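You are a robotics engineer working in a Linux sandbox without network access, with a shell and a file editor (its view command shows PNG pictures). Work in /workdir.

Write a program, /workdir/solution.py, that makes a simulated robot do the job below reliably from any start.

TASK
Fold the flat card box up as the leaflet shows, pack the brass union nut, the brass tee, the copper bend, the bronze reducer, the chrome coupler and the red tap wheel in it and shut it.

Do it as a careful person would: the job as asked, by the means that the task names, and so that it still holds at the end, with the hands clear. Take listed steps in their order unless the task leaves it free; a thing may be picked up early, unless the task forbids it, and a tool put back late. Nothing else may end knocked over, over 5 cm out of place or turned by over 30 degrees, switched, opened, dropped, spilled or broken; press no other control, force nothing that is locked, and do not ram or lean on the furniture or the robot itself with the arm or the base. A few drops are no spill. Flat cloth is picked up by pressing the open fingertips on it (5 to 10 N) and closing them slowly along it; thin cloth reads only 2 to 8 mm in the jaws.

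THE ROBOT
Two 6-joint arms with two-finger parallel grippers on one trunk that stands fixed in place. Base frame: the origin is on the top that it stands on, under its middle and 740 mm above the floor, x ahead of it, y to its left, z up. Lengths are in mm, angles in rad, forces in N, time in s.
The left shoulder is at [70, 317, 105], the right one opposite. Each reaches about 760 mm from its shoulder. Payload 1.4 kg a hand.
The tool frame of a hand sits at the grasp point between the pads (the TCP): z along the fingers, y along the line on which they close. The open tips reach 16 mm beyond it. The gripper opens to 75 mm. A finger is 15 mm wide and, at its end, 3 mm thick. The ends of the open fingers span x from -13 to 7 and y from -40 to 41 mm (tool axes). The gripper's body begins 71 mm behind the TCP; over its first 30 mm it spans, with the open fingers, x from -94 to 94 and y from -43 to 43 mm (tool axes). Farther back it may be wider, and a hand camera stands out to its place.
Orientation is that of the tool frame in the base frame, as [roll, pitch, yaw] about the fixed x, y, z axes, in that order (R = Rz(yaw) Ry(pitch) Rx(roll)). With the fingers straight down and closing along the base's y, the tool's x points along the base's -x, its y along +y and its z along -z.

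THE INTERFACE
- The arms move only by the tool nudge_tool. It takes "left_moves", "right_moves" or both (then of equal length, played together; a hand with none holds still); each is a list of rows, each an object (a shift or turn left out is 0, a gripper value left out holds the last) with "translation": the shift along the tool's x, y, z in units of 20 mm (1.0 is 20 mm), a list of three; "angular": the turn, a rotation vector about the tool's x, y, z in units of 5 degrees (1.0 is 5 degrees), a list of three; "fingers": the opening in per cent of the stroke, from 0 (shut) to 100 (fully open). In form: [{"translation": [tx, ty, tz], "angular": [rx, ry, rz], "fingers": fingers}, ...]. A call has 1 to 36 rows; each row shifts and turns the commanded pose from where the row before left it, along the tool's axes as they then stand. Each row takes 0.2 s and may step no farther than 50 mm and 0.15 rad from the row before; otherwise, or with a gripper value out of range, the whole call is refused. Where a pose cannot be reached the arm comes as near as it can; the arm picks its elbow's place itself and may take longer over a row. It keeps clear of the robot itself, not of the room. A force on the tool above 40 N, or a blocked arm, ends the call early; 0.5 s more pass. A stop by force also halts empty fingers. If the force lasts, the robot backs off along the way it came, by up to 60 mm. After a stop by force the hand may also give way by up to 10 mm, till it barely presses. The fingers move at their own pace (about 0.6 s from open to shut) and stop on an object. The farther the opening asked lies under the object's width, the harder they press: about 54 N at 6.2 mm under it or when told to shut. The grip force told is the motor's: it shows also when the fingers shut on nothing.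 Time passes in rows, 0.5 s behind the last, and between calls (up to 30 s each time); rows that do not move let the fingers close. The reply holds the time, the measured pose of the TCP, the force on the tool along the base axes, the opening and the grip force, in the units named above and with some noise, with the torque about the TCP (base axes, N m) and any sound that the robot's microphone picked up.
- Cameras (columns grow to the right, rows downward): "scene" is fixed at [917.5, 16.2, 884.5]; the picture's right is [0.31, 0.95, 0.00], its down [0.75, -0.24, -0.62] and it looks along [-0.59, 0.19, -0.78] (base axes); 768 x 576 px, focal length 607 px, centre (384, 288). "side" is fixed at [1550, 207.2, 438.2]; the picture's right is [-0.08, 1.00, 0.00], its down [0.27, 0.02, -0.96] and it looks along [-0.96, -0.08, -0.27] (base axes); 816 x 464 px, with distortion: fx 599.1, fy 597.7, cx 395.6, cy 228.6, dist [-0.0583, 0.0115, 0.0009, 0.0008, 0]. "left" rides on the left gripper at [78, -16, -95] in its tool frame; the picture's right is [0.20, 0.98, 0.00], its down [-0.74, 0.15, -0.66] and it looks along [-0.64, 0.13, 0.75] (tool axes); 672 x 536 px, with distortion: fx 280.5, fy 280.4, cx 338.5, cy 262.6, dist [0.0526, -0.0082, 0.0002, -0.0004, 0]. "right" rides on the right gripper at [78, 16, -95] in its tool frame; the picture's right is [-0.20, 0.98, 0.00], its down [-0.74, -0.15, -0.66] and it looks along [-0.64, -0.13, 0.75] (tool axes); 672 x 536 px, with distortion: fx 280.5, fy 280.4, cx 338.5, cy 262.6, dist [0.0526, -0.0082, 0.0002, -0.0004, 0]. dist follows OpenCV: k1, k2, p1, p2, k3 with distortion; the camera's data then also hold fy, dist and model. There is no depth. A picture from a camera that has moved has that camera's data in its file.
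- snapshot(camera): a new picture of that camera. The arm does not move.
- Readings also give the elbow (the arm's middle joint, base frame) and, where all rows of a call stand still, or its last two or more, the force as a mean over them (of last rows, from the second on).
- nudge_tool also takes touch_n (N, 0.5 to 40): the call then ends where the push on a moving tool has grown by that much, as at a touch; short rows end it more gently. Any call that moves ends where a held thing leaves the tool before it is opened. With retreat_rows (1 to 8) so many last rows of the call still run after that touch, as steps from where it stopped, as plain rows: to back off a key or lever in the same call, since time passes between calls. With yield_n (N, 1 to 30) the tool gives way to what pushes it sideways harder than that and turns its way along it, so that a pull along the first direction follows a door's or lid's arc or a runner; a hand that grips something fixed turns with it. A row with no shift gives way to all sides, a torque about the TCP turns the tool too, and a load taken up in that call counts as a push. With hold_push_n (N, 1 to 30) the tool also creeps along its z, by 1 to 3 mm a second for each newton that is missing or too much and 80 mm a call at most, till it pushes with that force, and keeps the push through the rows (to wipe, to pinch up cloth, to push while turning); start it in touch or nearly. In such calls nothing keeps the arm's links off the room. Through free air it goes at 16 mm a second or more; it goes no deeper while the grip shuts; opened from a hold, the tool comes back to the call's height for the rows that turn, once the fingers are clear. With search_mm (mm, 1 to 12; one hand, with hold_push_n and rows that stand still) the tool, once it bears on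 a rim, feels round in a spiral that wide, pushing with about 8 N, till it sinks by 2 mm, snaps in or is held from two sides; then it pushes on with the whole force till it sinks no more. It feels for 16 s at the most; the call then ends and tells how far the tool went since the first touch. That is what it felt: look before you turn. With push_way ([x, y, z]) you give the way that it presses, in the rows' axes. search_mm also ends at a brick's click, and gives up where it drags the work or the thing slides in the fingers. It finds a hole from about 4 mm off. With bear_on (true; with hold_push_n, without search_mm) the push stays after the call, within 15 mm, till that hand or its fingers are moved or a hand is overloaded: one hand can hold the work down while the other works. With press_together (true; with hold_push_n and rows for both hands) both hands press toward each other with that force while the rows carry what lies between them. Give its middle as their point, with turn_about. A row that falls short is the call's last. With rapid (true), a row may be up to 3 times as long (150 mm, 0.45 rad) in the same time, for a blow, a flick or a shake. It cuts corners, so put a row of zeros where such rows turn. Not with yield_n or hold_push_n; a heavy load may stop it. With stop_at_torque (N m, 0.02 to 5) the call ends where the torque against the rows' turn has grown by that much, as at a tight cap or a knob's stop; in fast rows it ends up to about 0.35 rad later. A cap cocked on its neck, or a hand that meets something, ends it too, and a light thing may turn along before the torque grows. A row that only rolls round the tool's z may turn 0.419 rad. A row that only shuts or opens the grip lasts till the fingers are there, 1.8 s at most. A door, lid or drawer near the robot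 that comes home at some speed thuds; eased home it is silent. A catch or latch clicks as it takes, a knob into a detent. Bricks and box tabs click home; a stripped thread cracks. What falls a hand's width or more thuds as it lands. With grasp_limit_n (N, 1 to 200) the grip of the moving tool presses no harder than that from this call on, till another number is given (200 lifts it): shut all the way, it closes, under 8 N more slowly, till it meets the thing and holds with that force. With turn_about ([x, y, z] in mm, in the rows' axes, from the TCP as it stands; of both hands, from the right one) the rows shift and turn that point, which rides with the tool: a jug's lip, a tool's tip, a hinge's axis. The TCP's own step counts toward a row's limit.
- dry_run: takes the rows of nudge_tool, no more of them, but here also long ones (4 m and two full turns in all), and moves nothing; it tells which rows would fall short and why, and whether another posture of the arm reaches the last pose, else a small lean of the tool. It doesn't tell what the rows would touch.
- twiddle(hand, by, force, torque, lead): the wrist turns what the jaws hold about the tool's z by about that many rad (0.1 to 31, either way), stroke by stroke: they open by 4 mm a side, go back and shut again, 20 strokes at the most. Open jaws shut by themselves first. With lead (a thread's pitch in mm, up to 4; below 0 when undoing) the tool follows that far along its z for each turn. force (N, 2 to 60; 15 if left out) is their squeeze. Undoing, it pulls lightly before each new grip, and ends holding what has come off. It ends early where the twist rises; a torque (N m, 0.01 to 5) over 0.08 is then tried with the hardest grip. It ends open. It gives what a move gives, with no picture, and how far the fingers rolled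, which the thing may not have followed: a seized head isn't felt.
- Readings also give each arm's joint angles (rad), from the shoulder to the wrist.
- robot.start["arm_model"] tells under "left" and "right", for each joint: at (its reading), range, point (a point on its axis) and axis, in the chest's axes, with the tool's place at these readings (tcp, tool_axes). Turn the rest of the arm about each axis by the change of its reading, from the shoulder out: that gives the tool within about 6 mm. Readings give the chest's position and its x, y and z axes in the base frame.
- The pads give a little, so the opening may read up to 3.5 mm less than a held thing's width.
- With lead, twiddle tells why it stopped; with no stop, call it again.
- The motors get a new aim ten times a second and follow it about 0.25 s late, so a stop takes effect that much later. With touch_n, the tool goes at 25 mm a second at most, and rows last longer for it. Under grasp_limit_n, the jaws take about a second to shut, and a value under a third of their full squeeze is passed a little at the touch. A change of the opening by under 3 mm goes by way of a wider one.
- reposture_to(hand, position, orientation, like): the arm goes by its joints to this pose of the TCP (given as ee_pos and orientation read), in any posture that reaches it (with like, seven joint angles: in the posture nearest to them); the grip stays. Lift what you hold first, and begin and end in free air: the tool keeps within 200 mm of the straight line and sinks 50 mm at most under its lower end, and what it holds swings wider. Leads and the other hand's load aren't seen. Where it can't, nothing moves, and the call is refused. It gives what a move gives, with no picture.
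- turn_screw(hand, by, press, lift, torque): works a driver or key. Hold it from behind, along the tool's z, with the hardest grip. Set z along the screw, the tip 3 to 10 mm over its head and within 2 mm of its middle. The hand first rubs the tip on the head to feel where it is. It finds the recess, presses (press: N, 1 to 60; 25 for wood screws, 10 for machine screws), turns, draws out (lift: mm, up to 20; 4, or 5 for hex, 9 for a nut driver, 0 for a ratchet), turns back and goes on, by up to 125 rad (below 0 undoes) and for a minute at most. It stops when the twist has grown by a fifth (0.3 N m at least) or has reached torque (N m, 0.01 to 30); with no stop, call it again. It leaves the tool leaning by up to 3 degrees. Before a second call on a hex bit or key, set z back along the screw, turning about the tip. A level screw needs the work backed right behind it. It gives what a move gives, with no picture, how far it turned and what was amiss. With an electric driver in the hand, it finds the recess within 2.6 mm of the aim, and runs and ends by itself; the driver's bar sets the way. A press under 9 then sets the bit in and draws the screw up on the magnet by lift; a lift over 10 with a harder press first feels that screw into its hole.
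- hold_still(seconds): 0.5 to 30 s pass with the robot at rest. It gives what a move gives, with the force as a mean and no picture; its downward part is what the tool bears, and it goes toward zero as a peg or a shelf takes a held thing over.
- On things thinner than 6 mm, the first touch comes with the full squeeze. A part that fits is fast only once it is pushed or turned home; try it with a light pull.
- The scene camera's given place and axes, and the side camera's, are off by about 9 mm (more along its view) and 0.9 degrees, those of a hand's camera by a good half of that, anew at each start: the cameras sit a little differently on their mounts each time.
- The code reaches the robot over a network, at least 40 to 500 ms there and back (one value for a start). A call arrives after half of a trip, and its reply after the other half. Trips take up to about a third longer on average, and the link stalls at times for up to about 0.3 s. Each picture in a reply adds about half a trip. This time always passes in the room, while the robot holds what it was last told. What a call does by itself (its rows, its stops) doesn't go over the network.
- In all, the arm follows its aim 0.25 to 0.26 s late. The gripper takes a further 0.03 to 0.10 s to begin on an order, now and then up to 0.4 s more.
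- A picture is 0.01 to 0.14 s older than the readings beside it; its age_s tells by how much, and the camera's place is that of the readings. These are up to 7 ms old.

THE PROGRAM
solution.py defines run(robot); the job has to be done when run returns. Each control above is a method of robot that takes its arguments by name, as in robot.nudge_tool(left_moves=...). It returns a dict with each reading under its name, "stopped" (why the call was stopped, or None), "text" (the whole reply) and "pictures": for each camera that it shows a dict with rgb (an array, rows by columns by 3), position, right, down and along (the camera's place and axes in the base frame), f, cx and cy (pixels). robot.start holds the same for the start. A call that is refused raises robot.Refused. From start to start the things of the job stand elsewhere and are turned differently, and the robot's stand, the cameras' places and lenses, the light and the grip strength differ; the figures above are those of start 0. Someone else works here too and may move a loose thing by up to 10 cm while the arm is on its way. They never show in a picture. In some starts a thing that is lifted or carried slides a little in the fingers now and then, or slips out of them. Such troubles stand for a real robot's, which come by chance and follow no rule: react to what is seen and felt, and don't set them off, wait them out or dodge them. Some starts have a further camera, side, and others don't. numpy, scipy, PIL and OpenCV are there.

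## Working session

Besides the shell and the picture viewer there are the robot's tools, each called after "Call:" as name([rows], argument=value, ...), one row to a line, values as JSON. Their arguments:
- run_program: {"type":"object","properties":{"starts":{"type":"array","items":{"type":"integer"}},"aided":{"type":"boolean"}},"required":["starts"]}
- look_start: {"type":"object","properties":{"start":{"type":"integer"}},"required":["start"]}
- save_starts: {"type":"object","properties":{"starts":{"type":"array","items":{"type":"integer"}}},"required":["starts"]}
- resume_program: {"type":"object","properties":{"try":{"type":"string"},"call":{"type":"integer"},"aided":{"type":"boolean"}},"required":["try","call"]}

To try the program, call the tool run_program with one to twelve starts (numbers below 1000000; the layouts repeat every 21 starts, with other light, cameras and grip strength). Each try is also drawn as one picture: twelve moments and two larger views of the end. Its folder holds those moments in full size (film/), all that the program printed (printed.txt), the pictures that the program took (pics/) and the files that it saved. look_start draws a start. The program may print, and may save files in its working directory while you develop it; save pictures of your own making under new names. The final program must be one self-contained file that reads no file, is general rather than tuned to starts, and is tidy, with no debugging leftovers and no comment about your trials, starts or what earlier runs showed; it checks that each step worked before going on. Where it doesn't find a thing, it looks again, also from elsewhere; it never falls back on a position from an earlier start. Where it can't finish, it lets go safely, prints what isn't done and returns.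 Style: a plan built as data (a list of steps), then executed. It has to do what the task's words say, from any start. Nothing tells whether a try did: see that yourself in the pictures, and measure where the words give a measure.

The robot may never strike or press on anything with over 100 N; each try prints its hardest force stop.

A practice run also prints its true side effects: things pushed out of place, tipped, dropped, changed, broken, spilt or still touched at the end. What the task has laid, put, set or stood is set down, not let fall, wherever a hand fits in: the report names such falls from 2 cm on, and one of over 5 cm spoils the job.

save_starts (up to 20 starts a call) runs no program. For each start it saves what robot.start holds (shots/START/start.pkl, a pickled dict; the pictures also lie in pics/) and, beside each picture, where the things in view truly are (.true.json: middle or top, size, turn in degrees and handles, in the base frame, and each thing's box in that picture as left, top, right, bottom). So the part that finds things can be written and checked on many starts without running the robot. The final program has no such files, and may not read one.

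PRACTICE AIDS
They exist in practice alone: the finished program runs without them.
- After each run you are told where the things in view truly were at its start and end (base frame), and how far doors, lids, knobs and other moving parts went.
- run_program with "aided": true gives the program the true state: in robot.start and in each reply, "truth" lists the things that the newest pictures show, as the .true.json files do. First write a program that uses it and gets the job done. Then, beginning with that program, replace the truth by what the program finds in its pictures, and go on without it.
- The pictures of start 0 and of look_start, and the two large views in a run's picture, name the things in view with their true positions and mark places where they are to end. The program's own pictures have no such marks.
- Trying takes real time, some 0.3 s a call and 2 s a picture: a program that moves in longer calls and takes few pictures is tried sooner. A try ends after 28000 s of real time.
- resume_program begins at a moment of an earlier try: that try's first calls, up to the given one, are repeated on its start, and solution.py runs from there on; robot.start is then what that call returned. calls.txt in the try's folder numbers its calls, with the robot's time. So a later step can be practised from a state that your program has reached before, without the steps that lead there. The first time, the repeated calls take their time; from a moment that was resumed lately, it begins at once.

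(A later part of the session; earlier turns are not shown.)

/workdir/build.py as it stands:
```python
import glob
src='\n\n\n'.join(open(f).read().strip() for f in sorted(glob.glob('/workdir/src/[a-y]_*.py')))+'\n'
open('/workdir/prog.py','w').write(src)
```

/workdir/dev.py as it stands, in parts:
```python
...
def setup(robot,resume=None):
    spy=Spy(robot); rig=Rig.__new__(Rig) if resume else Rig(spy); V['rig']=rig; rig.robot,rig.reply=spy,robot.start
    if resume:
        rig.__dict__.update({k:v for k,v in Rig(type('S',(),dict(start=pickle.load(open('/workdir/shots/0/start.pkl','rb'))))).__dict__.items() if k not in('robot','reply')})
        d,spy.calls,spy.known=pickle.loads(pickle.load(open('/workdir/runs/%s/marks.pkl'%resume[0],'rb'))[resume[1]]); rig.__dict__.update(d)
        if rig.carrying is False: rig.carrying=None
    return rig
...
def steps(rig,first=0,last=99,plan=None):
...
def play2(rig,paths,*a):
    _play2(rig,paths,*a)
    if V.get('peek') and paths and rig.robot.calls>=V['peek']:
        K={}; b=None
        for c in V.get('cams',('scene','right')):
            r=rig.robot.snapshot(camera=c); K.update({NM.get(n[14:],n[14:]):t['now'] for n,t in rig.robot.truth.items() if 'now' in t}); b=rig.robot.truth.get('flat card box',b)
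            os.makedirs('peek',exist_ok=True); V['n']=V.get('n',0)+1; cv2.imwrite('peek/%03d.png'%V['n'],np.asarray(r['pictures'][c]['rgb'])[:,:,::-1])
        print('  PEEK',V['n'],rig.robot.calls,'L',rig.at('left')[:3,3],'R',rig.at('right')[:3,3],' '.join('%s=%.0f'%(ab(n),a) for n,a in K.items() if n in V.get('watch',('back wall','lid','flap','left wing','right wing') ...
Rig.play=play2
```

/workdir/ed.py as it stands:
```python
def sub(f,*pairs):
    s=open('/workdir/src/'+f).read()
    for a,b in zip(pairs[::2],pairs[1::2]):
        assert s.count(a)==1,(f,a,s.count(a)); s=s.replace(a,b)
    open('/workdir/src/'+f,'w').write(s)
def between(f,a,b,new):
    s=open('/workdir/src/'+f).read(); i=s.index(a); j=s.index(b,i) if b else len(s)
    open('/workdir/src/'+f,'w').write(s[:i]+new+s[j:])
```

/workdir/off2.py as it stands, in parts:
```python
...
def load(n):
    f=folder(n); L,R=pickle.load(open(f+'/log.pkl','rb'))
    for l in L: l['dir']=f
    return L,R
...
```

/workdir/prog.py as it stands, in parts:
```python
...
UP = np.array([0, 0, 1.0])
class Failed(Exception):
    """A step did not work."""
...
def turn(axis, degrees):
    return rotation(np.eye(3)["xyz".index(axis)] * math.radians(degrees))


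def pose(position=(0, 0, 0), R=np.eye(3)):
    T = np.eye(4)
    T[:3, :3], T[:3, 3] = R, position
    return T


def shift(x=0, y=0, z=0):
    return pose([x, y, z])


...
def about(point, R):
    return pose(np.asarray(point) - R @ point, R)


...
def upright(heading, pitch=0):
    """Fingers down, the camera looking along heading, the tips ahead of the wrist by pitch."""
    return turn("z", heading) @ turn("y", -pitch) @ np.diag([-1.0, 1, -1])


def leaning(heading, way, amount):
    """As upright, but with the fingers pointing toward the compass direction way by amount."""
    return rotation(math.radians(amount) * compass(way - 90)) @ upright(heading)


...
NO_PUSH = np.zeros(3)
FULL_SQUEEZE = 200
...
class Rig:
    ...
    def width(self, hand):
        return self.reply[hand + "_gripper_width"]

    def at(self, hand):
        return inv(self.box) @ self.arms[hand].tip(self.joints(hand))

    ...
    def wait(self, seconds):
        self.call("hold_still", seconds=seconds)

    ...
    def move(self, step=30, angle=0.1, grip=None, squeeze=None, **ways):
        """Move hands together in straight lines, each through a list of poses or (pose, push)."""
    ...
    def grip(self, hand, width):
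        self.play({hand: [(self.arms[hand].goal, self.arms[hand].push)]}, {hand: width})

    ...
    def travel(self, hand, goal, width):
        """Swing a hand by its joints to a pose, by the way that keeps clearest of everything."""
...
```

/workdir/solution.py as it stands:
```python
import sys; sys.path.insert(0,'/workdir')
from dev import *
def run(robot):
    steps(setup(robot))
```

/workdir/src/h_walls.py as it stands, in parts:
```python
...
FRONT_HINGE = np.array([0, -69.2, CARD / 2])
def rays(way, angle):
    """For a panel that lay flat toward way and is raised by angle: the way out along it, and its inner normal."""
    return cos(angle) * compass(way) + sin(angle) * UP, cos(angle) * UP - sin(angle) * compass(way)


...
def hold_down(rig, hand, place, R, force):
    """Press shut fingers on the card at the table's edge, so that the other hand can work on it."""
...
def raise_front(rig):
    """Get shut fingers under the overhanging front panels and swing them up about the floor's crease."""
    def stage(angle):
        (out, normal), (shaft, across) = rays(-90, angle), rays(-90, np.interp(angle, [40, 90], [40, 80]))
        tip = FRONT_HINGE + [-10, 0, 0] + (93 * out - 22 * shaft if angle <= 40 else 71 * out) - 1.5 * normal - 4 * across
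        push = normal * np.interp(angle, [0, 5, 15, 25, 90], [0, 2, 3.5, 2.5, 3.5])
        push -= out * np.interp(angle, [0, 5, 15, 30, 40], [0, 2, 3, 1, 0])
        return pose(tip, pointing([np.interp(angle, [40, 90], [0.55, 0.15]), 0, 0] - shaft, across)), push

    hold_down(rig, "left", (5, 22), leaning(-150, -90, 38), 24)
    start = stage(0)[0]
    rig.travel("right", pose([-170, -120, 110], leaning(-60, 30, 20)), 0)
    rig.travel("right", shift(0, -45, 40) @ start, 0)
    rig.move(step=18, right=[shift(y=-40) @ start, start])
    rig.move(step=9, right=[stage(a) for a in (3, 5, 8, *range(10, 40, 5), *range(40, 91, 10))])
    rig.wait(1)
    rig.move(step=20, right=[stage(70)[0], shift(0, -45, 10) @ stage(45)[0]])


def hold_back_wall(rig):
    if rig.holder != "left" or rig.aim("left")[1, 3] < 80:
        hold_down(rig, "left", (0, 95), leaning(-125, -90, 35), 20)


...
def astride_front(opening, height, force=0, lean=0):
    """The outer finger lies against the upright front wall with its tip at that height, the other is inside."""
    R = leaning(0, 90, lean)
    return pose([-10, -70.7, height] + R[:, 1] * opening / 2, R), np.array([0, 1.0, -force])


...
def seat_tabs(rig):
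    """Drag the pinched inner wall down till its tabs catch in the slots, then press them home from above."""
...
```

```bash
cd /workdir; cat res_at.py; cat sumr.py; nproc; free -g; sed -n '/^STEP 12/,/^FAILED/p' runs/075_start1/printed.txt | cut -c1-200 | head -60
```

```text
"writes solution.py resuming from RUN at step MARK; prints the call"
import sys,pickle,glob,os
from prog import *
run=os.path.basename(sorted(glob.glob('/workdir/runs/'+sys.argv[1]+'*'))[0]); m=int(sys.argv[2]); last=sys.argv[3] if len(sys.argv)>3 else 99
print(run,'call',pickle.loads(pickle.load(open(f'/workdir/runs/{run}/marks.pkl','rb'))[m])[1])
open('solution.py','w').write(f'''import sys; sys.path.insert(0,'/workdir')
from dev import *
def run(robot):
    rig=setup(robot,({run!r},{m}))
    steps(rig,{m},{last})
''')
"summary of runs: steps, checks, troubles"
import sys,glob,re
for a in sys.argv[1:]:
    for d in sorted(glob.glob('/workdir/runs/'+a+'*')):
        print('==',d.split('/')[-1]); o=''
        for l in open(d+'/printed.txt'):
            l=l.rstrip()
            if l.startswith('STEP'): m=re.match(r'STEP (\d+) .* call (\d+) t (\d+)',l); o+='\n'*(len(o.split('\n')[-1])>110)+' [%s c%s]'%m.groups()[:2]
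            elif l.startswith('  CHECK'): o+=' '+re.sub(r'\.\d','',l[8:]).replace('True ','').replace('False','**FALSE**').replace('None','-')
            elif l.startswith(('  !!','Trouble','Not','FAILED','END','Trace','  File','The box')) or 'Error' in l: o+='\n    '+l.strip()[:170]+'\n'
        print(o.replace('\n\n','\n'))
2
               total        used        free      shared  buff/cache   available
Mem:               3           0           2           0           0           3
Swap:              0           0           0
STEP 12 fold the wall's top over call 238 t 407 real 585
  !! 245 stopped in row 13 (right hand): the held thing left the tool; the commanded pose is now the measured one
   view 48 r true (-38.9 29.1 -0.0) lbe
     find_box (-50.5 30.2 -0.4) q0.52 0.0s
     find_angle front wall 42 q0.45 0.2s
     find_angle wall top 52 q0.24 0.1s
  CHECK True fw 42/None wt 52/None
STEP 13 fold the inner wall down call 254 t 439 real 632
  !! 266 stopped in row 6 (right hand): the held thing left the tool; the commanded pose is now the measured one
Not yet done: fold the inner wall down.
  !! 292 stopped in row 4 (right hand): the held thing left the tool; the commanded pose is now the measured one
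Not yet done: fold the inner wall down.
STEP 14 press its tabs into the slots call 320 t 566 real 853
   view 49 r true (-38.9 29.1 -0.0) lbe
     find_box (-48.5 27.7 -0.4) q0.37 0.1s
     find_angle front wall 84 q0.33 0.2s
  CHECK True fw 84/None
Not yet done: press its tabs into the slots.
   view 50 r true (-38.2 28.4 -0.0) lbe
     find_box (-49.5 28.2 -0.4) q0.37 0.1s
     find_angle front wall 80 q0.29 0.2s
  CHECK True fw 80/None
Not yet done: press its tabs into the slots.
   view 51 r true (-38.2 28.4 -0.0) lbe
     find_box (-48.4 32.7 -0.4) q0.35 0.1s
     find_box (-48.8 32.6 -0.4) q0.35 0.5s
     find_angle front wall 0 q0.34 0.2s
   view 52 r true (-38.2 28.4 -0.0) lbe
     find_box (-48.4 32.7 -0.4) q0.41 0.1s
     find_angle front wall 0 q0.36 0.4s
   view 53 s true (-38.2 28.4 -0.0) lbe
     find_box (-48.4 32.7 -0.3) q0.36 0.3s
     find_angle front wall 82 q0.27 0.6s
  CHECK True fw 82/None
Not yet done: press its tabs into the slots.
   view 54 r true (-38.2 28.4 -0.0) lbe
     find_box (-48.0 29.2 -0.3) q0.35 0.1s
     find_angle front wall 86 q0.22 0.2s
  CHECK True fw 86/None
Not yet done: press its tabs into the slots.
FAILED
```

```bash
cd /workdir; python3 res_at.py 075_start1 13 14; cat > solution.py <<'E'
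import sys; sys.path.insert(0,'/workdir')
from dev import *
def run(robot):
    rig=setup(robot,('075_start1',13))
    prog.TRIES=1
    V['peek']=255; V['cams']=('side','scene') if 'side' in robot.start['pictures'] or 1 else ('scene',); V['cams']=('scene','right','left'); V['watch']=('front wall','wall top','inner wall','left front ear','right front ear','left side','right side')
    steps(rig,13,14)
E
```

```text
075_start1 call 254
```

Call:
resume_program(try="075_start1", call=254, aided=true)

```text
start 1: the program ran to its end; ended at 485 s after 53 calls; force stops 0; side effects: carton front is still touched; carton inner is still touched; carton back is still touched; picture: runs/076_start1/film.png
truly, at the start (base frame, mm): flat card box middle [272.0, 98.0, 2.0], turned 25.0 degrees; brass union nut middle [571.0, 439.0, 12.0], turned -113.0 degrees; flat card box inside top [271.0, 99.0, 3.0], turned 25.0 degrees; brass tee middle [546.0, 382.0, 14.0], turned -113.0 degrees; copper bend middle [520.0, 317.0, 13.0], turned -113.0 degrees; bronze reducer middle [636.0, 412.0, 14.0], turned -113.0 degrees; chrome coupler middle [612.0, 354.0, 14.0], turned -113.0 degrees; red tap wheel middle [588.0, 297.0, 13.0], turned -113.0 degrees; pink t-shirt middle [361.0, 523.0, 35.0], its own corners (two of the hem, then the upper outer ends) [[415.0, 462.0, 2.0], [349.0, 503.0, 1.0], [419.0, 604.0, 1.0], [353.0, 428.0, 3.0]], the middle of its top edge [334.0, 625.0, 2.0], 17% lying open; flat card box lid flap middle [161.0, 333.0, 2.0], turned to 0.0 degrees (shut 90.0, open 0.0); flat card box inner wall middle [333.0, -32.0, 2.0], turned to 0.0 degrees (shut 90.0, open 0.0); flat card box wall top middle [322.0, -9.0, 2.0], turned to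 -0.0 degrees (shut 90.0, open 0.0); flat card box right lid wing middle [293.0, 308.0, 2.0], turned to 0.0 degrees (shut 90.0, open 0.0); flat card box left front ear middle [205.0, -38.0, 2.0], turned to -0.0 degrees (shut 90.0, open 0.0); flat card box front wall middle [311.0, 15.0, 2.0], turned to -0.0 degrees (shut 90.0, open 0.0); flat card box lid middle [196.0, 259.0, 2.0], turned to -0.0 degrees (shut 90.0, open 0.0)
truly, at the end (base frame, mm): flat card box middle [346.0, -41.0, 2.0], turned 45.0 degrees; brass union nut middle [571.0, 439.0, 12.0], turned -113.0 degrees; flat card box inside top [345.0, -40.0, 3.0], turned 45.0 degrees; brass tee middle [546.0, 382.0, 14.0], turned -113.0 degrees; copper bend middle [520.0, 317.0, 13.0], turned -113.0 degrees; bronze reducer middle [636.0, 412.0, 14.0], turned -113.0 degrees; chrome coupler middle [612.0, 354.0, 14.0], turned -113.0 degrees; red tap wheel middle [588.0, 297.0, 13.0], turned -113.0 degrees; flat card box front wall middle [396.0, -90.0, 24.0], turned to 89.9 degrees (shut 90.0, open 0.0); flat card box inner wall middle [391.0, -85.0, 26.0], turned to 108.9 degrees (shut 90.0, open 0.0); flat card box back wall middle [281.0, 24.0, 2.0], turned to -2.5 degrees (shut 90.0, open 0.0); flat card box wall top middle [393.0, -87.0, 47.0], turned to 71.2 degrees (shut 90.0, open 0.0); flat card box left front ear middle [345.0, -136.0, 24.0], turned to 89.6 degrees (shut 90.0, open 0.0); flat card box lid middle [219.0, 85.0, 2.0], turned to 2.0 degrees (shut 90.0, open 0.0); flat card box right front ear middle [441.0, -39.0, 24.0], turned to 89.6 degrees (shut 90.0, open 0.0); flat card box left back ear middle [252.0, -48.0, 26.0], turned to 98.0 degrees (shut 90.0, open 0.0)
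truly, parts that move: flat card box lid flap turns from 90 (shut) to 0 (open) degrees: 0 at the start, 0 to 0 on the way, 0 at the end; flat card box inner wall turns from 90 (shut) to 0 (open) degrees: 0 at the start, 0 to 109.1 on the way, 108.9 at the end; flat card box wall top turns from 90 (shut) to 0 (open) degrees: -0 at the start, -0 to 98.1 on the way, 71.2 at the end; flat card box right lid wing turns from 90 (shut) to 0 (open) degrees: 0 at the start, 0 to 0 on the way, 0 at the end; flat card box left front ear turns from 90 (shut) to 0 (open) degrees: -0 at the start, -2.6 to 144.2 on the way, 89.6 at the end; flat card box front wall turns from 90 (shut) to 0 (open) degrees: -0 at the start, -1 to 92.1 on the way, 89.9 at the end; flat card box lid turns from 90 (shut) to 0 (open) degrees: -0 at the start, -0 to 2 on the way, 2 at the end; flat card box right front ear turns from 90 (shut) to 0 (open) degrees: -0 at the start, -2.1 to 155.2 on the way, 89.6 at the end
STEP 13 fold the inner wall down call 254 t 439 real 0
  PEEK 3 258 L [ -6.  107.4  -2.4] R [  -9.2 -150.3  114.7] iw=1 wt=53 fw=43 box (-38.2 28.4 -0.0) 0
  PEEK 6 262 L [ -6.  107.4  -2.4] R [  -9.4 -150.3   69.5] iw=1 wt=53 fw=43 lfe=81 box (-38.2 28.4 -0.0) 0
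  PEEK 9 266 L [ -5.8 108.1  -3. ] R [-11.9 -51.5  45.8] wt=74 iw=10 fw=92 lfe=118 box (-38.9 27.6 -0.0) 0
  PEEK 12 270 L [ -5.9 107.7  -2.8] R [-11.7 -50.7  48.4] wt=76 iw=5 fw=90 lfe=111 box (-38.9 27.6 -0.0) 0
  PEEK 15 275 L [ -5.9 107.7  -2.8] R [-10.9 -48.8  37.8] wt=85 iw=10 fw=91 lfe=111 box (-38.9 27.6 -0.0) 0
  PEEK 18 279 L [ -5.9 107.7  -2.8] R [-11.7 -52.7  34.4] wt=87 iw=12 fw=91 lfe=109 box (-38.9 27.6 -0.0) 0
  PEEK 21 284 L [ -5.9 107.7  -2.8] R [-11.2 -50.7  44.8] wt=81 iw=6 fw=90 lfe=100 box (-38.9 27.6 -0.0) 0
  PEEK 24 289 L [ -5.9 107.7  -2.8] R [-10.4 -48.7  28. ] wt=97 iw=14 fw=91 lfe=96 rfe=96 box (-38.9 27.6 -0.0) 0
  PEEK 27 293 L [ -6.  107.5  -2.7] R [-10.5 -57.8  -0.9] iw=58 fw=90 wt=98 lfe=91 rfe=91 box (-38.9 27.6 -0.0) 0
  PEEK 30 298 L [ -5.3 107.4  -2.7] R [-10.7 -58.3  -0.7] iw=61 fw=89 wt=97 lfe=90 rfe=90 box (-38.9 27.6 -0.0) 0
  PEEK 33 302 L [ -5.3 107.4  -2.7] R [-10.  -53.8   3.3] iw=53 fw=88 wt=96 lfe=90 rfe=90 box (-38.9 27.6 -0.0) 0
  PEEK 36 306 L [ -5.3 107.4  -2.7] R [-10.1 -64.3   2.9] fw=90 iw=109 wt=71 lfe=90 rfe=90 box (-38.9 27.6 -0.0) 1
END 14 call 307 t 485 real 124
```

```bash
cd /workdir; python3 mont.py 3 600 runs/076_start1/peek/{008,014,017,020,023,026}.png; cat mont.py; ls runs/076_start1/film
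```

```text
import cv2, numpy as np, sys, glob
def mont(ims,cols,out,w=None):
    if w: ims=[cv2.resize(i,(w,int(w*i.shape[0]/i.shape[1])),interpolation=cv2.INTER_AREA) for i in ims]
    h=max(i.shape[0] for i in ims); w=max(i.shape[1] for i in ims)
    rows=(len(ims)+cols-1)//cols; M=np.zeros((rows*h,cols*w,3),np.uint8)
    for k,i in enumerate(ims): M[k//cols*h:k//cols*h+i.shape[0],k%cols*w:k%cols*w+i.shape[1]]=i
    cv2.imwrite(out,M)
if __name__=='__main__':
    cols,w=int(sys.argv[1]),int(sys.argv[2]); ims=[]
    for f in sys.argv[3:]:
        i=cv2.imread(f); cv2.putText(i,f.split('/')[-1][:-4],(5,22),0,0.7,(0,255,255),2); ims.append(i)
    mont(ims,cols,'/workdir/v/a.png',w)
00_0s.png
01_43s.png
02_69s.png
03_105s.png
04_150s.png
05_198s.png
06_279s.png
07_346s.png
08_443s.png
09_469s.png
10_478s.png
11_485s.png
```

View /workdir/v/a.png

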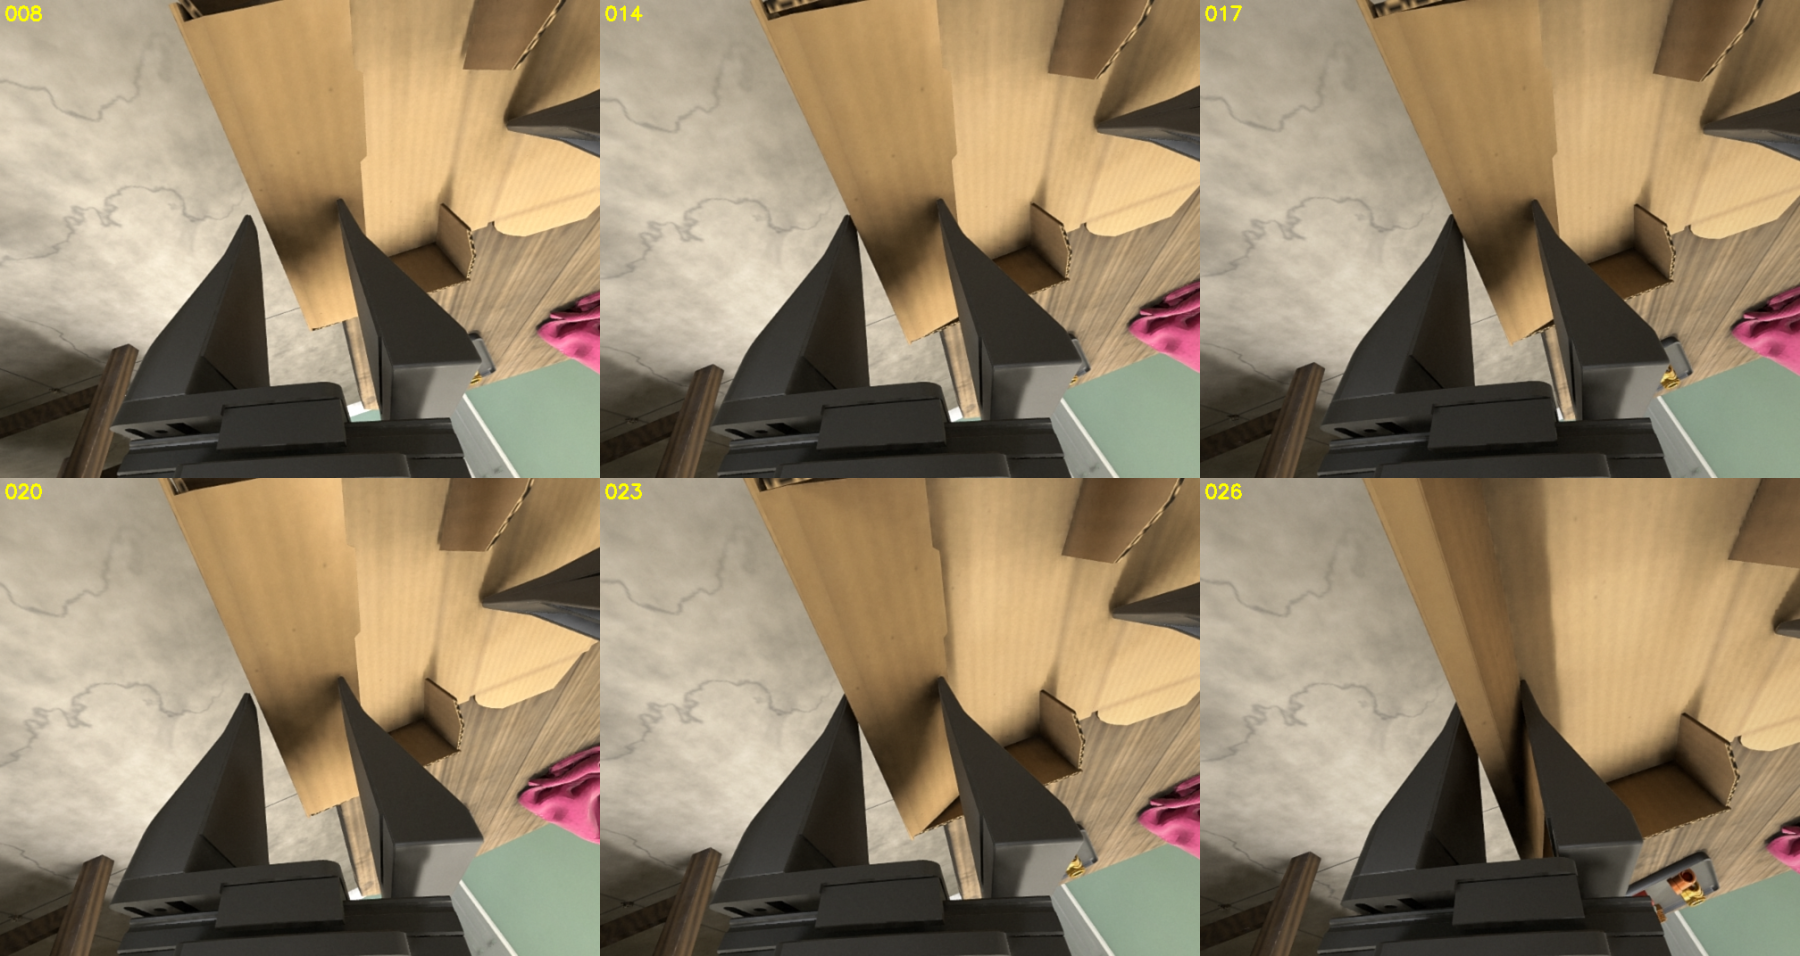

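```bash
cd /workdir; cat ed.py; cat > /tmp/e.py <<'E'
import sys; sys.path.insert(0,'/workdir')
from ed import *
between('h_walls.py','def fold_inner_wall','def seat_tabs','''def roll_inner_wall(rig):
    """Bring the front wall upright and the inner wall over the ears, so that the jaws end astride them."""
    R = leaning(0, 90, 15)

    def stage(slant, wall, force):
        out, normal = rays(-90, slant)
        tip = FRONT_HINGE + [-10, 0, 0] + 45.1 * rays(-90, wall)[0] + 41.7 * out - 1.5 * normal
        return pose(tip - R[:, 1] * 25, R), force * normal

    if rig.angles.get("inner wall", 0) < 15:
        way = [stage(*s) for s in ((95, 42, 0), (115, 58, 1.4), (138, 70, 2.2), (156, 78, 3), (170, 84, 5))]
    else:
        way = [(about(FRONT_HINGE, turn("x", tilt)) @ astride_front(44, 40, 0, 30 - tilt / 2)[0], NO_PUSH)
               for tilt in (50, 35, 20, 0)]
    rig.travel("right", shift(0, -25, 50) @ way[0][0], 44)
    rig.move(right=shift(y=-25) @ way[0][0])
    rig.move(step=6, right=way + [astride_front(44, 35, 9, 12)])


def fold_inner_wall(rig):
    """Press the inner wall down over the ears with one finger and pinch it to the front wall."""
    hold_back_wall(rig)
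    roll_inner_wall(rig)
    for force in (17, 20, 23, 26, 26):
        # The wall drags the ears inward, where they prop it up; they spring back when it is eased.
        rig.move(step=5, grip={"right": 48}, right=astride_front(48, 42, 0, 27))
        rig.move(grip={"right": 41}, right=astride_front(41, 42, 0, 27))
        rig.move(step=6, right=astride_front(41, 35, 9, 15))
        rig.move(step=3, grip={"right": 8}, squeeze=14, right=astride_front(36, 31, force, 15))
        rig.wait(1.5)
        if rig.at("right")[2, 3] < 25:
            rig.angles["inner wall"] = 30
            rig.move(step=5, right=astride_front(26, 8, 10, 15))
            if rig.width("right") < 28:
                break
    else:
        raise Failed("the inner wall does not give way")
    for _ in range(3):
        opening = rig.width("right") + 6
        rig.move(angle=0.08, grip={"right": opening}, squeeze=FULL_SQUEEZE, right=astride_front(opening - 2, 6, 5))
        rig.move(step=4, grip={"right": 8}, right=astride_front(16, 5, 8, 5))
        rig.wait(1)
        if rig.width("right") < 13:
            break


def inner_wall_down(rig):
    _, y, z = rig.at("right")[:3, 3]
    if z > 18 or y < -72 or not 7 < rig.width("right") < 13:
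        return False
    rig.angles.update({"front wall": 89, "wall top": 80, "inner wall": 98, "left side": 88, "right side": 88,
                       "left front ear": 90, "right front ear": 90})
    return True


''')
E
python3 /tmp/e.py; python3 build.py
sed -i "s/'R',rig.at('right')\[:3,3\],' '.join('%s=%.0f'%(ab(n),a) for n,a in K.items() if n in V.get/'R',rig.at('right')[:3,3],'w%.0f'%rig.width('right'),' '.join('%s=%.0f'%(ab(n),a) for n,a in K.items() if n in V.get/" dev.py
python3 - <<'E'
import pickle,numpy as np
np.set_printoptions(precision=1,suppress=True)
L,R=pickle.load(open('/workdir/runs/076_start1/log.pkl','rb'))
for r in R: print(r['call'],r['h'][0],r['at'][:3,3],r['aim'][:3,3],r['push'],r['F'],'w%.1f'%r['w'],'t%.0f'%r['t'])
E
```

```text
def sub(f,*pairs):
    s=open('/workdir/src/'+f).read()
    for a,b in zip(pairs[::2],pairs[1::2]):
        assert s.count(a)==1,(f,a,s.count(a)); s=s.replace(a,b)
    open('/workdir/src/'+f,'w').write(s)
def between(f,a,b,new):
    s=open('/workdir/src/'+f).read(); i=s.index(a); j=s.index(b,i) if b else len(s)
    open('/workdir/src/'+f,'w').write(s[:i]+new+s[j:])
255 r [  -9.2 -150.3  114.7] [ -10.  -149.6  116.8] [0. 0. 0.] [-4.2  1.4 -1.9] w43.7 t441
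259 r [  -9.4 -150.3   69.5] [ -10.1 -149.6   66.8] [0. 0. 0.] [-2.8  1.1  0.1] w43.7 t443
263 r [-11.9 -51.5  45.8] [-10.1 -49.1  39.5] [ -0.   1. -11.] [ 1.5 -3.9 13.9] w43.7 t450
267 r [-11.7 -50.7  48.4] [-10.1 -49.7  47.8] [-0.  1. -2.] [-4.7  1.3  1.7] w43.7 t453
272 r [-10.9 -48.8  37.8] [-10.1 -49.4  40.7] [ -0.   1. -10.] [ 0.4 -2.3  9.2] w43.7 t457
276 r [-11.7 -52.7  34.4] [-10.1 -52.3  35.9] [ -0.   1. -18.] [-1.8  0.4 18.9] w38.6 t459
281 r [-11.2 -50.7  44.8] [-10.1 -49.7  47.8] [-0.  1. -2.] [-1.1 -0.1  0.3] w44.5 t465
286 r [-10.4 -48.7  28. ] [-10.1 -49.4  40.7] [ -0.   1. -10.] [ 2.8 -2.7  4.1] w44.5 t469
290 r [-10.5 -57.8  -0.9] [-10.1 -52.3  35.9] [ -0.   1. -21.] [1.2 0.1 8.4] w27.2 t472
295 r [-10.7 -58.3  -0.7] [-10.1 -58.   11.3] [ -0.   1. -10.] [ 2.8 -0.9  9. ] w25.2 t478
299 r [-10.  -53.8   3.3] [-10.1 -56.    5.9] [-0.  1. -5.] [ 4.  -2.1  3.3] w31.4 t480
303 r [-10.1 -64.3   2.9] [-10.1 -62.6   5.6] [-0.  1. -8.] [-3.5  1.2  6.5] w10.6 t482
```

```bash
cd /workdir; sed -i 's/rig.width("right") < 28:/rig.width("right") < 31:/' src/h_walls.py; python3 build.py; sed -i "s/steps(rig,13,14)/steps(rig,13,15)/; s/V\['cams'\]=('scene','right','left')/V['cams']=('scene',)/" solution.py; cat solution.py
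```

```text
import sys; sys.path.insert(0,'/workdir')
from dev import *
def run(robot):
    rig=setup(robot,('075_start1',13))
    prog.TRIES=1
    V['peek']=255; V['cams']=('side','scene') if 'side' in robot.start['pictures'] or 1 else ('scene',); V['cams']=('scene',); V['watch']=('front wall','wall top','inner wall','left front ear','right front ear','left side','right side')
    steps(rig,13,15)
```

Call:
resume_program(try="075_start1", call=254, aided=true)

```text
start 1: the program ran to its end; ended at 515 s after 66 calls; force stops 1, the hardest at 40 N; side effects: none; picture: runs/077_start1/film.png
truly, at the start (base frame, mm): flat card box middle [272.0, 98.0, 2.0], turned 25.0 degrees; brass union nut middle [571.0, 439.0, 12.0], turned -113.0 degrees; flat card box inside top [271.0, 99.0, 3.0], turned 25.0 degrees; brass tee middle [546.0, 382.0, 14.0], turned -113.0 degrees; copper bend middle [520.0, 317.0, 13.0], turned -113.0 degrees; bronze reducer middle [636.0, 412.0, 14.0], turned -113.0 degrees; chrome coupler middle [612.0, 354.0, 14.0], turned -113.0 degrees; red tap wheel middle [588.0, 297.0, 13.0], turned -113.0 degrees; pink t-shirt middle [361.0, 523.0, 35.0], its own corners (two of the hem, then the upper outer ends) [[415.0, 462.0, 2.0], [349.0, 503.0, 1.0], [419.0, 604.0, 1.0], [353.0, 428.0, 3.0]], the middle of its top edge [334.0, 625.0, 2.0], 17% lying open; flat card box lid flap middle [161.0, 333.0, 2.0], turned to 0.0 degrees (shut 90.0, open 0.0); flat card box inner wall middle [333.0, -32.0, 2.0], turned to 0.0 degrees (shut 90.0, open 0.0); flat card box wall top middle [322.0, -9.0, 2.0], turned to -0.0 degrees (shut 90.0, open 0.0); flat card box right lid wing middle [293.0, 308.0, 2.0], turned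 to 0.0 degrees (shut 90.0, open 0.0); flat card box left front ear middle [205.0, -38.0, 2.0], turned to -0.0 degrees (shut 90.0, open 0.0); flat card box front wall middle [311.0, 15.0, 2.0], turned to -0.0 degrees (shut 90.0, open 0.0); flat card box lid middle [196.0, 259.0, 2.0], turned to -0.0 degrees (shut 90.0, open 0.0)
truly, at the end (base frame, mm): flat card box middle [344.0, -39.0, 2.0], turned 45.0 degrees; brass union nut middle [571.0, 439.0, 12.0], turned -113.0 degrees; flat card box inside top [343.0, -37.0, 3.0], turned 45.0 degrees; brass tee middle [546.0, 382.0, 14.0], turned -113.0 degrees; copper bend middle [520.0, 317.0, 13.0], turned -113.0 degrees; bronze reducer middle [636.0, 412.0, 14.0], turned -113.0 degrees; chrome coupler middle [612.0, 354.0, 14.0], turned -113.0 degrees; red tap wheel middle [588.0, 297.0, 13.0], turned -113.0 degrees; pink t-shirt middle [361.0, 523.0, 35.0], its own corners (two of the hem, then the upper outer ends) [[415.0, 462.0, 2.0], [349.0, 503.0, 1.0], [419.0, 604.0, 1.0], [353.0, 428.0, 3.0]], the middle of its top edge [334.0, 625.0, 2.0], 17% lying open; fittings tray middle [582.0, 367.0, 6.0], turned -113.0 degrees; flat card box right lid wing middle [292.0, 166.0, 2.0], turned to 0.1 degrees (shut 90.0, open 0.0); flat card box left side middle [275.0, -108.0, 24.0], turned to 88.5 degrees (shut 90.0, open 0.0); flat card box wall top middle [391.0, -85.0, 47.0], turned to 77.4 degrees (shut 90.0, open 0.0); flat card box right back ear middle [350.0, 56.0, 25.0], turned to 96.7 degrees (shut 90.0, open 0.0); flat card box lid flap middle [159.0, 145.0, 2.0], turned to -0.0 degrees (shut 90.0, open 0.0); flat card box front wall middle [393.0, -88.0, 24.0], turned to 89.5 degrees (shut 90.0, open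 0.0)
truly, parts that move: flat card box lid flap turns from 90 (shut) to 0 (open) degrees: 0 at the start, 0 to 0 on the way, -0 at the end; flat card box inner wall turns from 90 (shut) to 0 (open) degrees: 0 at the start, 0 to 109.8 on the way, 101.4 at the end; flat card box wall top turns from 90 (shut) to 0 (open) degrees: -0 at the start, -0 to 98.1 on the way, 77.4 at the end; flat card box right lid wing turns from 90 (shut) to 0 (open) degrees: 0 at the start, 0 to 0.1 on the way, 0.1 at the end; flat card box left front ear turns from 90 (shut) to 0 (open) degrees: -0 at the start, -0 to 117.3 on the way, 89.6 at the end; flat card box front wall turns from 90 (shut) to 0 (open) degrees: -0 at the start, -0 to 92.2 on the way, 89.5 at the end; flat card box lid turns from 90 (shut) to 0 (open) degrees: -0 at the start, -0.1 to 1 on the way, 0.1 at the end; flat card box back wall turns from 90 (shut) to 0 (open) degrees: -0.1 at the start, -1 to 1.8 on the way, -0.3 at the end
9 27.6 -0.0) 0
  PEEK 14 284 L [ -6.  107.5  -2.7] R [-11.4 -66.8   2.6] w9 fw=90 iw=110 wt=71 lfe=90 rfe=90 box (-38.9 27.6 -0.0) 0
STEP 14 press its tabs into the slots call 285 t 479 real 74
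  PEEK 15 287 L [ -6.  107.5  -2.7] R [-10.5 -65.5   1.8] w18 fw=90 iw=108 wt=70 lfe=90 rfe=90 box (-38.9 27.6 -0.0) 0
  PEEK 16 289 L [ -6.  107.5  -2.7] R [-10.1 -60.8  20.9] w18 iw=108 fw=90 wt=70 lfe=90 rfe=90 box (-38.9 27.6 -0.0) 2
  PEEK 17 291 L [ -6.  107.5  -2.7] R [ -9.7 -64.2  21.6] w9 iw=110 fw=90 wt=70 lfe=90 rfe=90 box (-38.9 27.6 -0.0) 2
  PEEK 18 293 L [ -5.3 107.4  -2.7] R [-10.1 -64.4  11.6] w9 iw=106 fw=90 wt=74 lfe=90 rfe=90 box (-38.9 27.6 -0.0) 0
  !! 295 stopped in row 2 (right hand): the force on the tool passed its limit at 40 N (the readings are from after the stop); the commanded pose is now the measured one
Trouble in the step 'press its tabs into the slots': stopped in row 2 (right hand): the force on the tool passed its limit at 40 N (the readings are from after the stop); the commanded pose is now the measured one.
  PEEK 19 299 L [-2.4 97.   7.8] R [ -8.8 -65.4   3.6] w13 fw=90 iw=102 wt=77 lfe=90 rfe=90 box (-38.9 27.6 -0.0) 0
  PEEK 20 301 L [ -2.1 125.3 102.3] R [ -8.8 -65.4   3.6] w13 fw=90 iw=102 wt=77 lfe=90 rfe=90 ls=88 box (-38.9 27.6 -0.0) 0
  PEEK 21 303 L [ -2.1 125.3 102.3] R [ -8.7 -65.2   2.8] w29 fw=90 iw=102 wt=77 lfe=90 rfe=90 ls=88 box (-38.9 30.5 -0.0) 2
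  PEEK 22 305 L [ -2.1 125.3 102.3] R [ -8.7 -65.8  99.9] w29 wt=77 iw=101 fw=90 lfe=90 rfe=90 box (-38.9 30.5 -0.0) 0
  PEEK 23 307 L [ -2.2 125.  103.3] R [-159.2  -88.5   85.4] w29 lfe=90 ls=88 box (-38.9 30.5 -0.0) 0
   view 0 r true (-38.9 30.5 -0.0) lfe
     find_box (-48.9 30.7 -0.1) q0.45 0.1s
     find_angle front wall 90 q0.41 0.2s
  CHECK True fw 90/None
FAILED
  PEEK 24 310 L [ -1.7 124.5 106.3] R [-161.5  -88.1   85.1] w29 lfe=90 ls=88 box (-38.9 30.5 -0.0) 0
  PEEK 25 312 L [ -4.  152.5 153.3] R [-161.5  -88.1   85.1] w29 lfe=90 ls=88 wt=77 fw=90 iw=101 box (-38.9 30.5 -0.0) 0
  PEEK 26 314 L [ -3.8 152.9 153.3] R [-162.5  -85.9   85.4] w45 lfe=90 ls=88 wt=77 fw=90 iw=101 box (-38.9 30.5 -0.0) 0
  PEEK 27 316 L [ -3.9 152.9 153.1] R [-173.8  -93.7  141.7] w45 lfe=90 ls=88 box (-38.9 30.5 -0.0) 0
  PEEK 28 318 L [345.6 287.6 167.8] R [-173.4  -93.9  142.2] w45 lfe=90 ls=88 wt=77 iw=101 fw=90 box (-38.9 30.5 -0.0) 0
  PEEK 29 320 L [347.2 288.7 168.2] R [-271.5 -302.2  169.1] w60 lfe=90 ls=88 wt=77 box (-38.9 30.5 -0.0) 0
END 15 call 320 t 514 real 137
```

```bash
cd /workdir; head -18 runs/077_start1/printed.txt | cut -c1-170; cat > rr.py <<'E'
"hand records of a run between two calls"
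import pickle,numpy as np,sys,glob
from prog import *
np.set_printoptions(precision=1,suppress=True)
L,R=pickle.load(open(glob.glob('/workdir/runs/'+sys.argv[1]+'*/log.pkl')[0],'rb'))
lo,hi=(int(sys.argv[2]),int(sys.argv[3])) if len(sys.argv)>3 else (0,9999)
for r in R:
    if lo<=r['call']<=hi: print(r['call'],r['h'][0],r['at'][:3,3],r['aim'][:3,3],r['push'],r['F'],'w%.1f'%r['w'],'t%.0f'%r['t'])
E
python3 rr.py 077 283 296; grep -n "" runs/077_start1/calls.txt | sed -n '288,298p' | cut -c1-250
```

```text
STEP 13 fold the inner wall down call 254 t 439 real 0
  PEEK 1 256 L [ -6.  107.4  -2.4] R [  -9.8 -149.7  114.7] w44 iw=1 wt=53 fw=43 box (-38.2 28.4 -0.0) 0
  PEEK 2 258 L [ -6.  107.4  -2.4] R [ -11.1 -148.1   67.4] w44 iw=1 wt=53 fw=43 lfe=81 box (-38.2 28.4 -0.0) 0
  PEEK 3 260 L [ -5.8 108.1  -3. ] R [-11. -52.  47.] w44 wt=73 iw=10 fw=92 lfe=117 box (-38.9 27.6 -0.0) 0
  PEEK 4 262 L [ -5.8 108.1  -3. ] R [-11.2 -49.7  54.2] w48 iw=4 wt=70 fw=87 lfe=103 box (-38.9 27.6 -0.0) 1
  PEEK 5 264 L [ -5.9 107.7  -2.8] R [-11.3 -53.6  53.9] w41 iw=3 wt=67 fw=88 lfe=102 box (-38.9 27.6 -0.0) 0
  PEEK 6 266 L [ -5.9 107.7  -2.8] R [-10.5 -50.9  37.6] w41 wt=86 iw=11 fw=91 lfe=106 box (-38.9 27.6 -0.0) 0
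  PEEK 7 268 L [ -5.9 107.7  -2.8] R [-11.1 -54.5  32.5] w36 wt=89 iw=16 fw=91 lfe=102 box (-38.9 27.6 -0.0) 0
  PEEK 8 271 L [ -5.9 107.7  -2.8] R [-10.2 -51.1  52.8] w48 iw=10 wt=70 fw=85 lfe=89 box (-38.9 27.6 -0.0) 1
  PEEK 9 273 L [ -5.9 107.7  -2.8] R [-10.3 -53.7  53.1] w43 iw=9 wt=67 fw=85 lfe=90 box (-38.9 27.6 -0.0) 0
  PEEK 10 275 L [ -5.9 107.7  -2.8] R [ -9.6 -50.6  27.1] w40 wt=98 iw=20 fw=91 lfe=93 rfe=93 box (-38.9 27.6 -0.0) 0
  PEEK 11 277 L [ -5.9 107.7  -2.8] R [-10.3 -59.3   5.5] w26 fw=90 iw=57 wt=98 lfe=91 rfe=91 box (-38.9 27.6 -0.0) 0
  PEEK 12 280 L [ -6.  107.5  -2.7] R [-10.  -59.9   5.3] w25 fw=89 iw=60 wt=97 lfe=90 rfe=90 box (-38.9 27.6 -0.0) 0
  PEEK 13 282 L [ -6.  107.5  -2.7] R [-11.  -54.4   2.7] w31 iw=53 fw=88 wt=96 lfe=90 rfe=90 box (-38.9 27.6 -0.0) 0
  PEEK 14 284 L [ -6.  107.5  -2.7] R [-11.4 -66.8   2.6] w9 fw=90 iw=110 wt=71 lfe=90 rfe=90 box (-38.9 27.6 -0.0) 0
STEP 14 press its tabs into the slots call 285 t 479 real 74
  PEEK 15 287 L [ -6.  107.5  -2.7] R [-10.5 -65.5   1.8] w18 fw=90 iw=108 wt=70 lfe=90 rfe=90 box (-38.9 27.6 -0.0) 0
  PEEK 16 289 L [ -6.  107.5  -2.7] R [-10.1 -60.8  20.9] w18 iw=108 fw=90 wt=70 lfe=90 rfe=90 box (-38.9 27.6 -0.0) 2
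283 r [-11.4 -66.8   2.6] [-10.1 -62.6   5.6] [-0.  1. -8.] [-1.4  1.8  5.7] w9.2 t477
286 r [-10.5 -65.5   1.8] [-10.1 -62.6   5.6] [-0.  1. -8.] [-1.1 -1.3  6.7] w18.2 t480
288 r [-10.1 -60.8  20.9] [-10.1 -65.1  21.9] [-0.  1.  0.] [-1.5 -0.8 -1.9] w18.2 t482
290 r [ -9.7 -64.2  21.6] [-10.1 -65.1  21.9] [-0.  1.  0.] [-0.3 -1.  -0.4] w9.0 t483
292 r [-10.1 -64.4  11.6] [-10.1 -65.6  16.9] [ -0.   1. -26.] [-0.1 -0.6 24.4] w8.7 t486
288:288 481.7 s nudge_tool
289:289 481.9 s snapshot
290:290 482.9 s nudge_tool
291:291 483.1 s snapshot
292:292 485.7 s nudge_tool
293:293 485.8 s snapshot
294:294 488.1 s hold_still
295:295 489.2 s nudge_tool
296:296 490.1 s reposture_to
297:297 490.9 s reposture_to
298:298 491.8 s nudge_tool
```

```bash
cd /workdir; cat > /tmp/e.py <<'E'
import sys; sys.path.insert(0,'/workdir')
from ed import *
between('h_walls.py','def seat_tabs','def tabs_clicked','''def seat_tabs(rig):
    """Drag the pinched inner wall down till its tabs catch in the slots, then press them home from above."""
    hold_back_wall(rig)
    if rig.at("right")[2, 3] > 30:
        rig.travel("right", astride_front(26, 68)[0], 38)
        rig.move(step=15, right=astride_front(26, 6)[0])
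        rig.move(step=4, grip={"right": 8}, right=astride_front(12, 5, 4))
    rig.grip("right", 18)
    rig.move(step=10, right=astride_front(11, 22))
    rig.grip("right", 8)
    rig.move(right=astride_front(10, 17, 26))
    rig.wait(1.5)
    rig.move(right=astride_front(10, 14, 4))
    rig.grip("right", 30)
    rig.move(step=20, right=astride_front(26, 68)[0])
    on_top = pose([-10, -61.5, 48], upright(-90, 5))
    rig.move(angle=0.14, right=shift(z=20) @ on_top)
    rig.move(step=6, right=[shift(z=3) @ on_top, (on_top, -20 * UP)])
    rig.wait(0.5)
    rig.move(right=[on_top, shift(z=20) @ on_top])


''')
E
python3 /tmp/e.py; python3 build.py; sed -i "s/V\['peek'\]=255/V['peek']=0/; s/prog.TRIES=1/prog.TRIES=2/; s/steps(rig,13,15)/steps(rig,13,16)/" solution.py; sed -n '/^STEP 11/,/^STEP 12/p' runs/075_start1/printed.txt | cut -c1-200; python3 rr.py 075_start1 208 228
```

```text
STEP 11 raise the front wall call 216 t 365 real 531
  !! 217 left hand out of reach, approached as far as the arm can: row 22 (row 22: the arm would meet the other arm; short by 25.0 mm and 0.07 rad)
Trouble in the step 'raise the front wall': an arm could not reach its pose.
  !! 219 left hand out of reach, approached as far as the arm can: row 1 (row 1: the arm would meet the other arm; short by 5.0 mm and 0.017 rad)
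  !! 221 right hand out of reach, approached as far as the arm can: row 1 (row 1: the arm would meet the other arm; short by 5.0 mm and 0.017 rad)
   view 42 r true (-40.3 31.9 -0.0) rbe
     find_box (-51.0 30.2 -0.3) q0.62 0.0s
     find_angle front wall 0 q0.47 0.2s
   view 43 r true (-40.3 31.9 -0.0) rbe
     find_box (-51.0 30.7 -0.3) q0.54 0.1s
     find_angle front wall 0 q0.50 0.4s
   view 44 s true (-40.3 31.9 -0.0) rbe
     find_box (-50.4 31.7 -0.1) q0.51 0.2s
     find_angle front wall 0 q0.55 0.6s
  CHECK False fw 0/-0.9
   view 45 l true (-40.3 31.9 -0.0) rbe
   view 46 r true (-40.3 31.9 -0.0) rbe
     find_box (-49.9 31.7 -0.1) q0.53 0.1s
   view 47 r true (-39.6 31.2 -0.0) rbe
     find_box (-51.9 30.7 -0.1) q0.61 0.0s
     find_angle front wall 50 q0.50 0.2s
  CHECK True fw 50/47.3
STEP 12 fold the wall's top over call 238 t 407 real 585
```

Call:
resume_program(try="075_start1", call=254, aided=true)

```text
start 1: the program ran to its end; ended at 536 s after 50 calls; force stops 0; side effects: carton front is still touched; carton inner is still touched; picture: runs/078_start1/film.png
truly, at the start (base frame, mm): flat card box middle [272.0, 98.0, 2.0], turned 25.0 degrees; brass union nut middle [571.0, 439.0, 12.0], turned -113.0 degrees; flat card box inside top [271.0, 99.0, 3.0], turned 25.0 degrees; brass tee middle [546.0, 382.0, 14.0], turned -113.0 degrees; copper bend middle [520.0, 317.0, 13.0], turned -113.0 degrees; bronze reducer middle [636.0, 412.0, 14.0], turned -113.0 degrees; chrome coupler middle [612.0, 354.0, 14.0], turned -113.0 degrees; red tap wheel middle [588.0, 297.0, 13.0], turned -113.0 degrees; pink t-shirt middle [361.0, 523.0, 35.0], its own corners (two of the hem, then the upper outer ends) [[415.0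, 462.0, 2.0], [349.0, 503.0, 1.0], [419.0, 604.0, 1.0], [353.0, 428.0, 3.0]], the middle of its top edge [334.0, 625.0, 2.0], 17% lying open; flat card box lid flap middle [161.0, 333.0, 2.0], turned to 0.0 degrees (shut 90.0, open 0.0); flat card box inner wall middle [333.0, -32.0, 2.0], turned to 0.0 degrees (shut 90.0, open 0.0); flat card box wall top middle [322.0, -9.0, 2.0], turned to -0.0 degrees (shut 90.0, open 0.0); flat card box right lid wing middle [293.0, 308.0, 2.0], turned to 0.0 degrees (shut 90.0, open 0.0); flat card box left front ear middle [205.0, -38.0, 2.0], turned to -0.0 degrees (shut 90.0, open 0.0); flat card box front wall middle [311.0, 15.0, 2.0], turned to -0.0 degrees (shut 90.0, open 0.0); flat card box lid middle [196.0, 259.0, 2.0], turned to -0.0 degrees (shut 90.0, open 0.0)
truly, at the end (base frame, mm): flat card box middle [318.0, -31.0, 2.0], turned 44.0 degrees; brass union nut middle [571.0, 439.0, 12.0], turned -113.0 degrees; flat card box inside top [317.0, -30.0, 3.0], turned 44.0 degrees; brass tee middle [546.0, 382.0, 14.0], turned -113.0 degrees; copper bend middle [520.0, 317.0, 13.0], turned -113.0 degrees; bronze reducer middle [636.0, 412.0, 14.0], turned -113.0 degrees; chrome coupler middle [612.0, 354.0, 14.0], turned -113.0 degrees; red tap wheel middle [588.0, 297.0, 13.0], turned -113.0 degrees; flat card box front wall middle [366.0, -81.0, 24.0], turned to 89.8 degrees (shut 90.0, open 0.0); flat card box inner wall middle [362.0, -77.0, 24.0], turned to 90.2 degrees (shut 90.0, open 0.0); flat card box wall top middle [364.0, -79.0, 46.0], turned to 90.5 degrees (shut 90.0, open 0.0); flat card box left front ear middle [315.0, -126.0, 24.0], turned to 89.6 degrees (shut 90.0, open 0.0); flat card box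 right lid wing middle [290.0, 156.0, 75.0], turned to 1.5 degrees (shut 90.0, open 0.0); flat card box right front ear middle [413.0, -32.0, 24.0], turned to 89.6 degrees (shut 90.0, open 0.0); flat card box left side middle [249.0, -98.0, 25.0], turned to 89.3 degrees (shut 90.0, open 0.0); flat card box lid flap middle [170.0, 124.0, 126.0], turned to -0.0 degrees (shut 90.0, open 0.0)
truly, parts that move: flat card box lid flap turns from 90 (shut) to 0 (open) degrees: 0 at the start, 0 to 0 on the way, -0 at the end; flat card box inner wall turns from 90 (shut) to 0 (open) degrees: 0 at the start, 0 to 109.6 on the way, 90.2 at the end; flat card box wall top turns from 90 (shut) to 0 (open) degrees: -0 at the start, -0 to 98.1 on the way, 90.5 at the end; flat card box right lid wing turns from 90 (shut) to 0 (open) degrees: 0 at the start, 0 to 2.2 on the way, 1.5 at the end; flat card box left front ear turns from 90 (shut) to 0 (open) degrees: -0 at the start, -0 to 117.3 on the way, 89.6 at the end; flat card box front wall turns from 90 (shut) to 0 (open) degrees: -0 at the start, -0 to 92.2 on the way, 89.8 at the end; flat card box lid turns from 90 (shut) to 0 (open) degrees: -0 at the start, -0 to 12.3 on the way, 12.3 at the end; flat card box back wall turns from 90 (shut) to 0 (open) degrees: -0.1 at the start, -0.8 to 1.9 on the way, -0 at the end
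STEP 13 fold the inner wall down call 254 t 439 real 0
STEP 14 press its tabs into the slots call 271 t 474 real 48
  !! 281 heard: click, click
   view 0 r true (-38.2 26.9 -0.0) lbe
     find_box (-45.4 29.7 0.6) q0.39 0.1s
     find_angle front wall 88 q0.43 0.2s
  CHECK True fw 88/None
STEP 15 raise the back wall and the lid call 285 t 502 real 88
   view 1 l true (-38.2 25.5 -0.0) lfe
   view 2 r true (-38.2 25.5 -0.0) wt=
     find_box (-48.4 26.1 1.1) q0.32 0.1s
     find_box (-48.5 26.2 1.0) q0.32 0.3s
     find_box (-48.4 26.1 1.1) q0.00 0.0s
     find_box (-48.4 26.1 1.1) q0.00 0.0s
   view 3 l true (-51.0 52.4 -0.0) fw=
   view 4 r true (-51.0 52.4 -0.0) fw=
     find_box (-59.0 54.0 0.3) q0.30 0.1s
     find_box (-60.3 53.1 -0.3) q0.30 0.8s
   view 5 l true (-51.7 54.5 -1.0) til
   view 6 s true (-51.7 54.5 -1.0) fw=
     find_box (-62.4 56.1 -1.5) q0.28 0.1s
     find_box (-62.0 55.7 -1.3) q0.27 0.8s
     find_angle back wall 40 q0.56 0.6s
  CHECK True bw 40/None
END 16 call 304 t 536 real 155
```

```bash
cd /workdir; cat > /tmp/e.py <<'E'
import sys; sys.path.insert(0,'/workdir')
from ed import *
sub('h_walls.py','''    hold_down(rig, "left", (5, 22), leaning(-150, -90, 38), 24)
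    start = stage(0)[0]
    rig.travel("right", pose([-170, -120, 110], leaning(-60, 30, 20)), 0)
''','''    rig.travel("right", pose([-170, -120, 110], leaning(-60, 30, 20)), 0)
    hold_down(rig, "left", (5, 22), leaning(-150, -90, 38), 24)
    start = stage(0)[0]
''')
E
python3 /tmp/e.py; python3 build.py; cat > full.py <<'E'
import sys; sys.path.insert(0,'/workdir')
from dev import *
def run(robot):
    V['lenient']=False
    steps(setup(robot))
E
cp full.py solution.py
```

```text
(no output)
```

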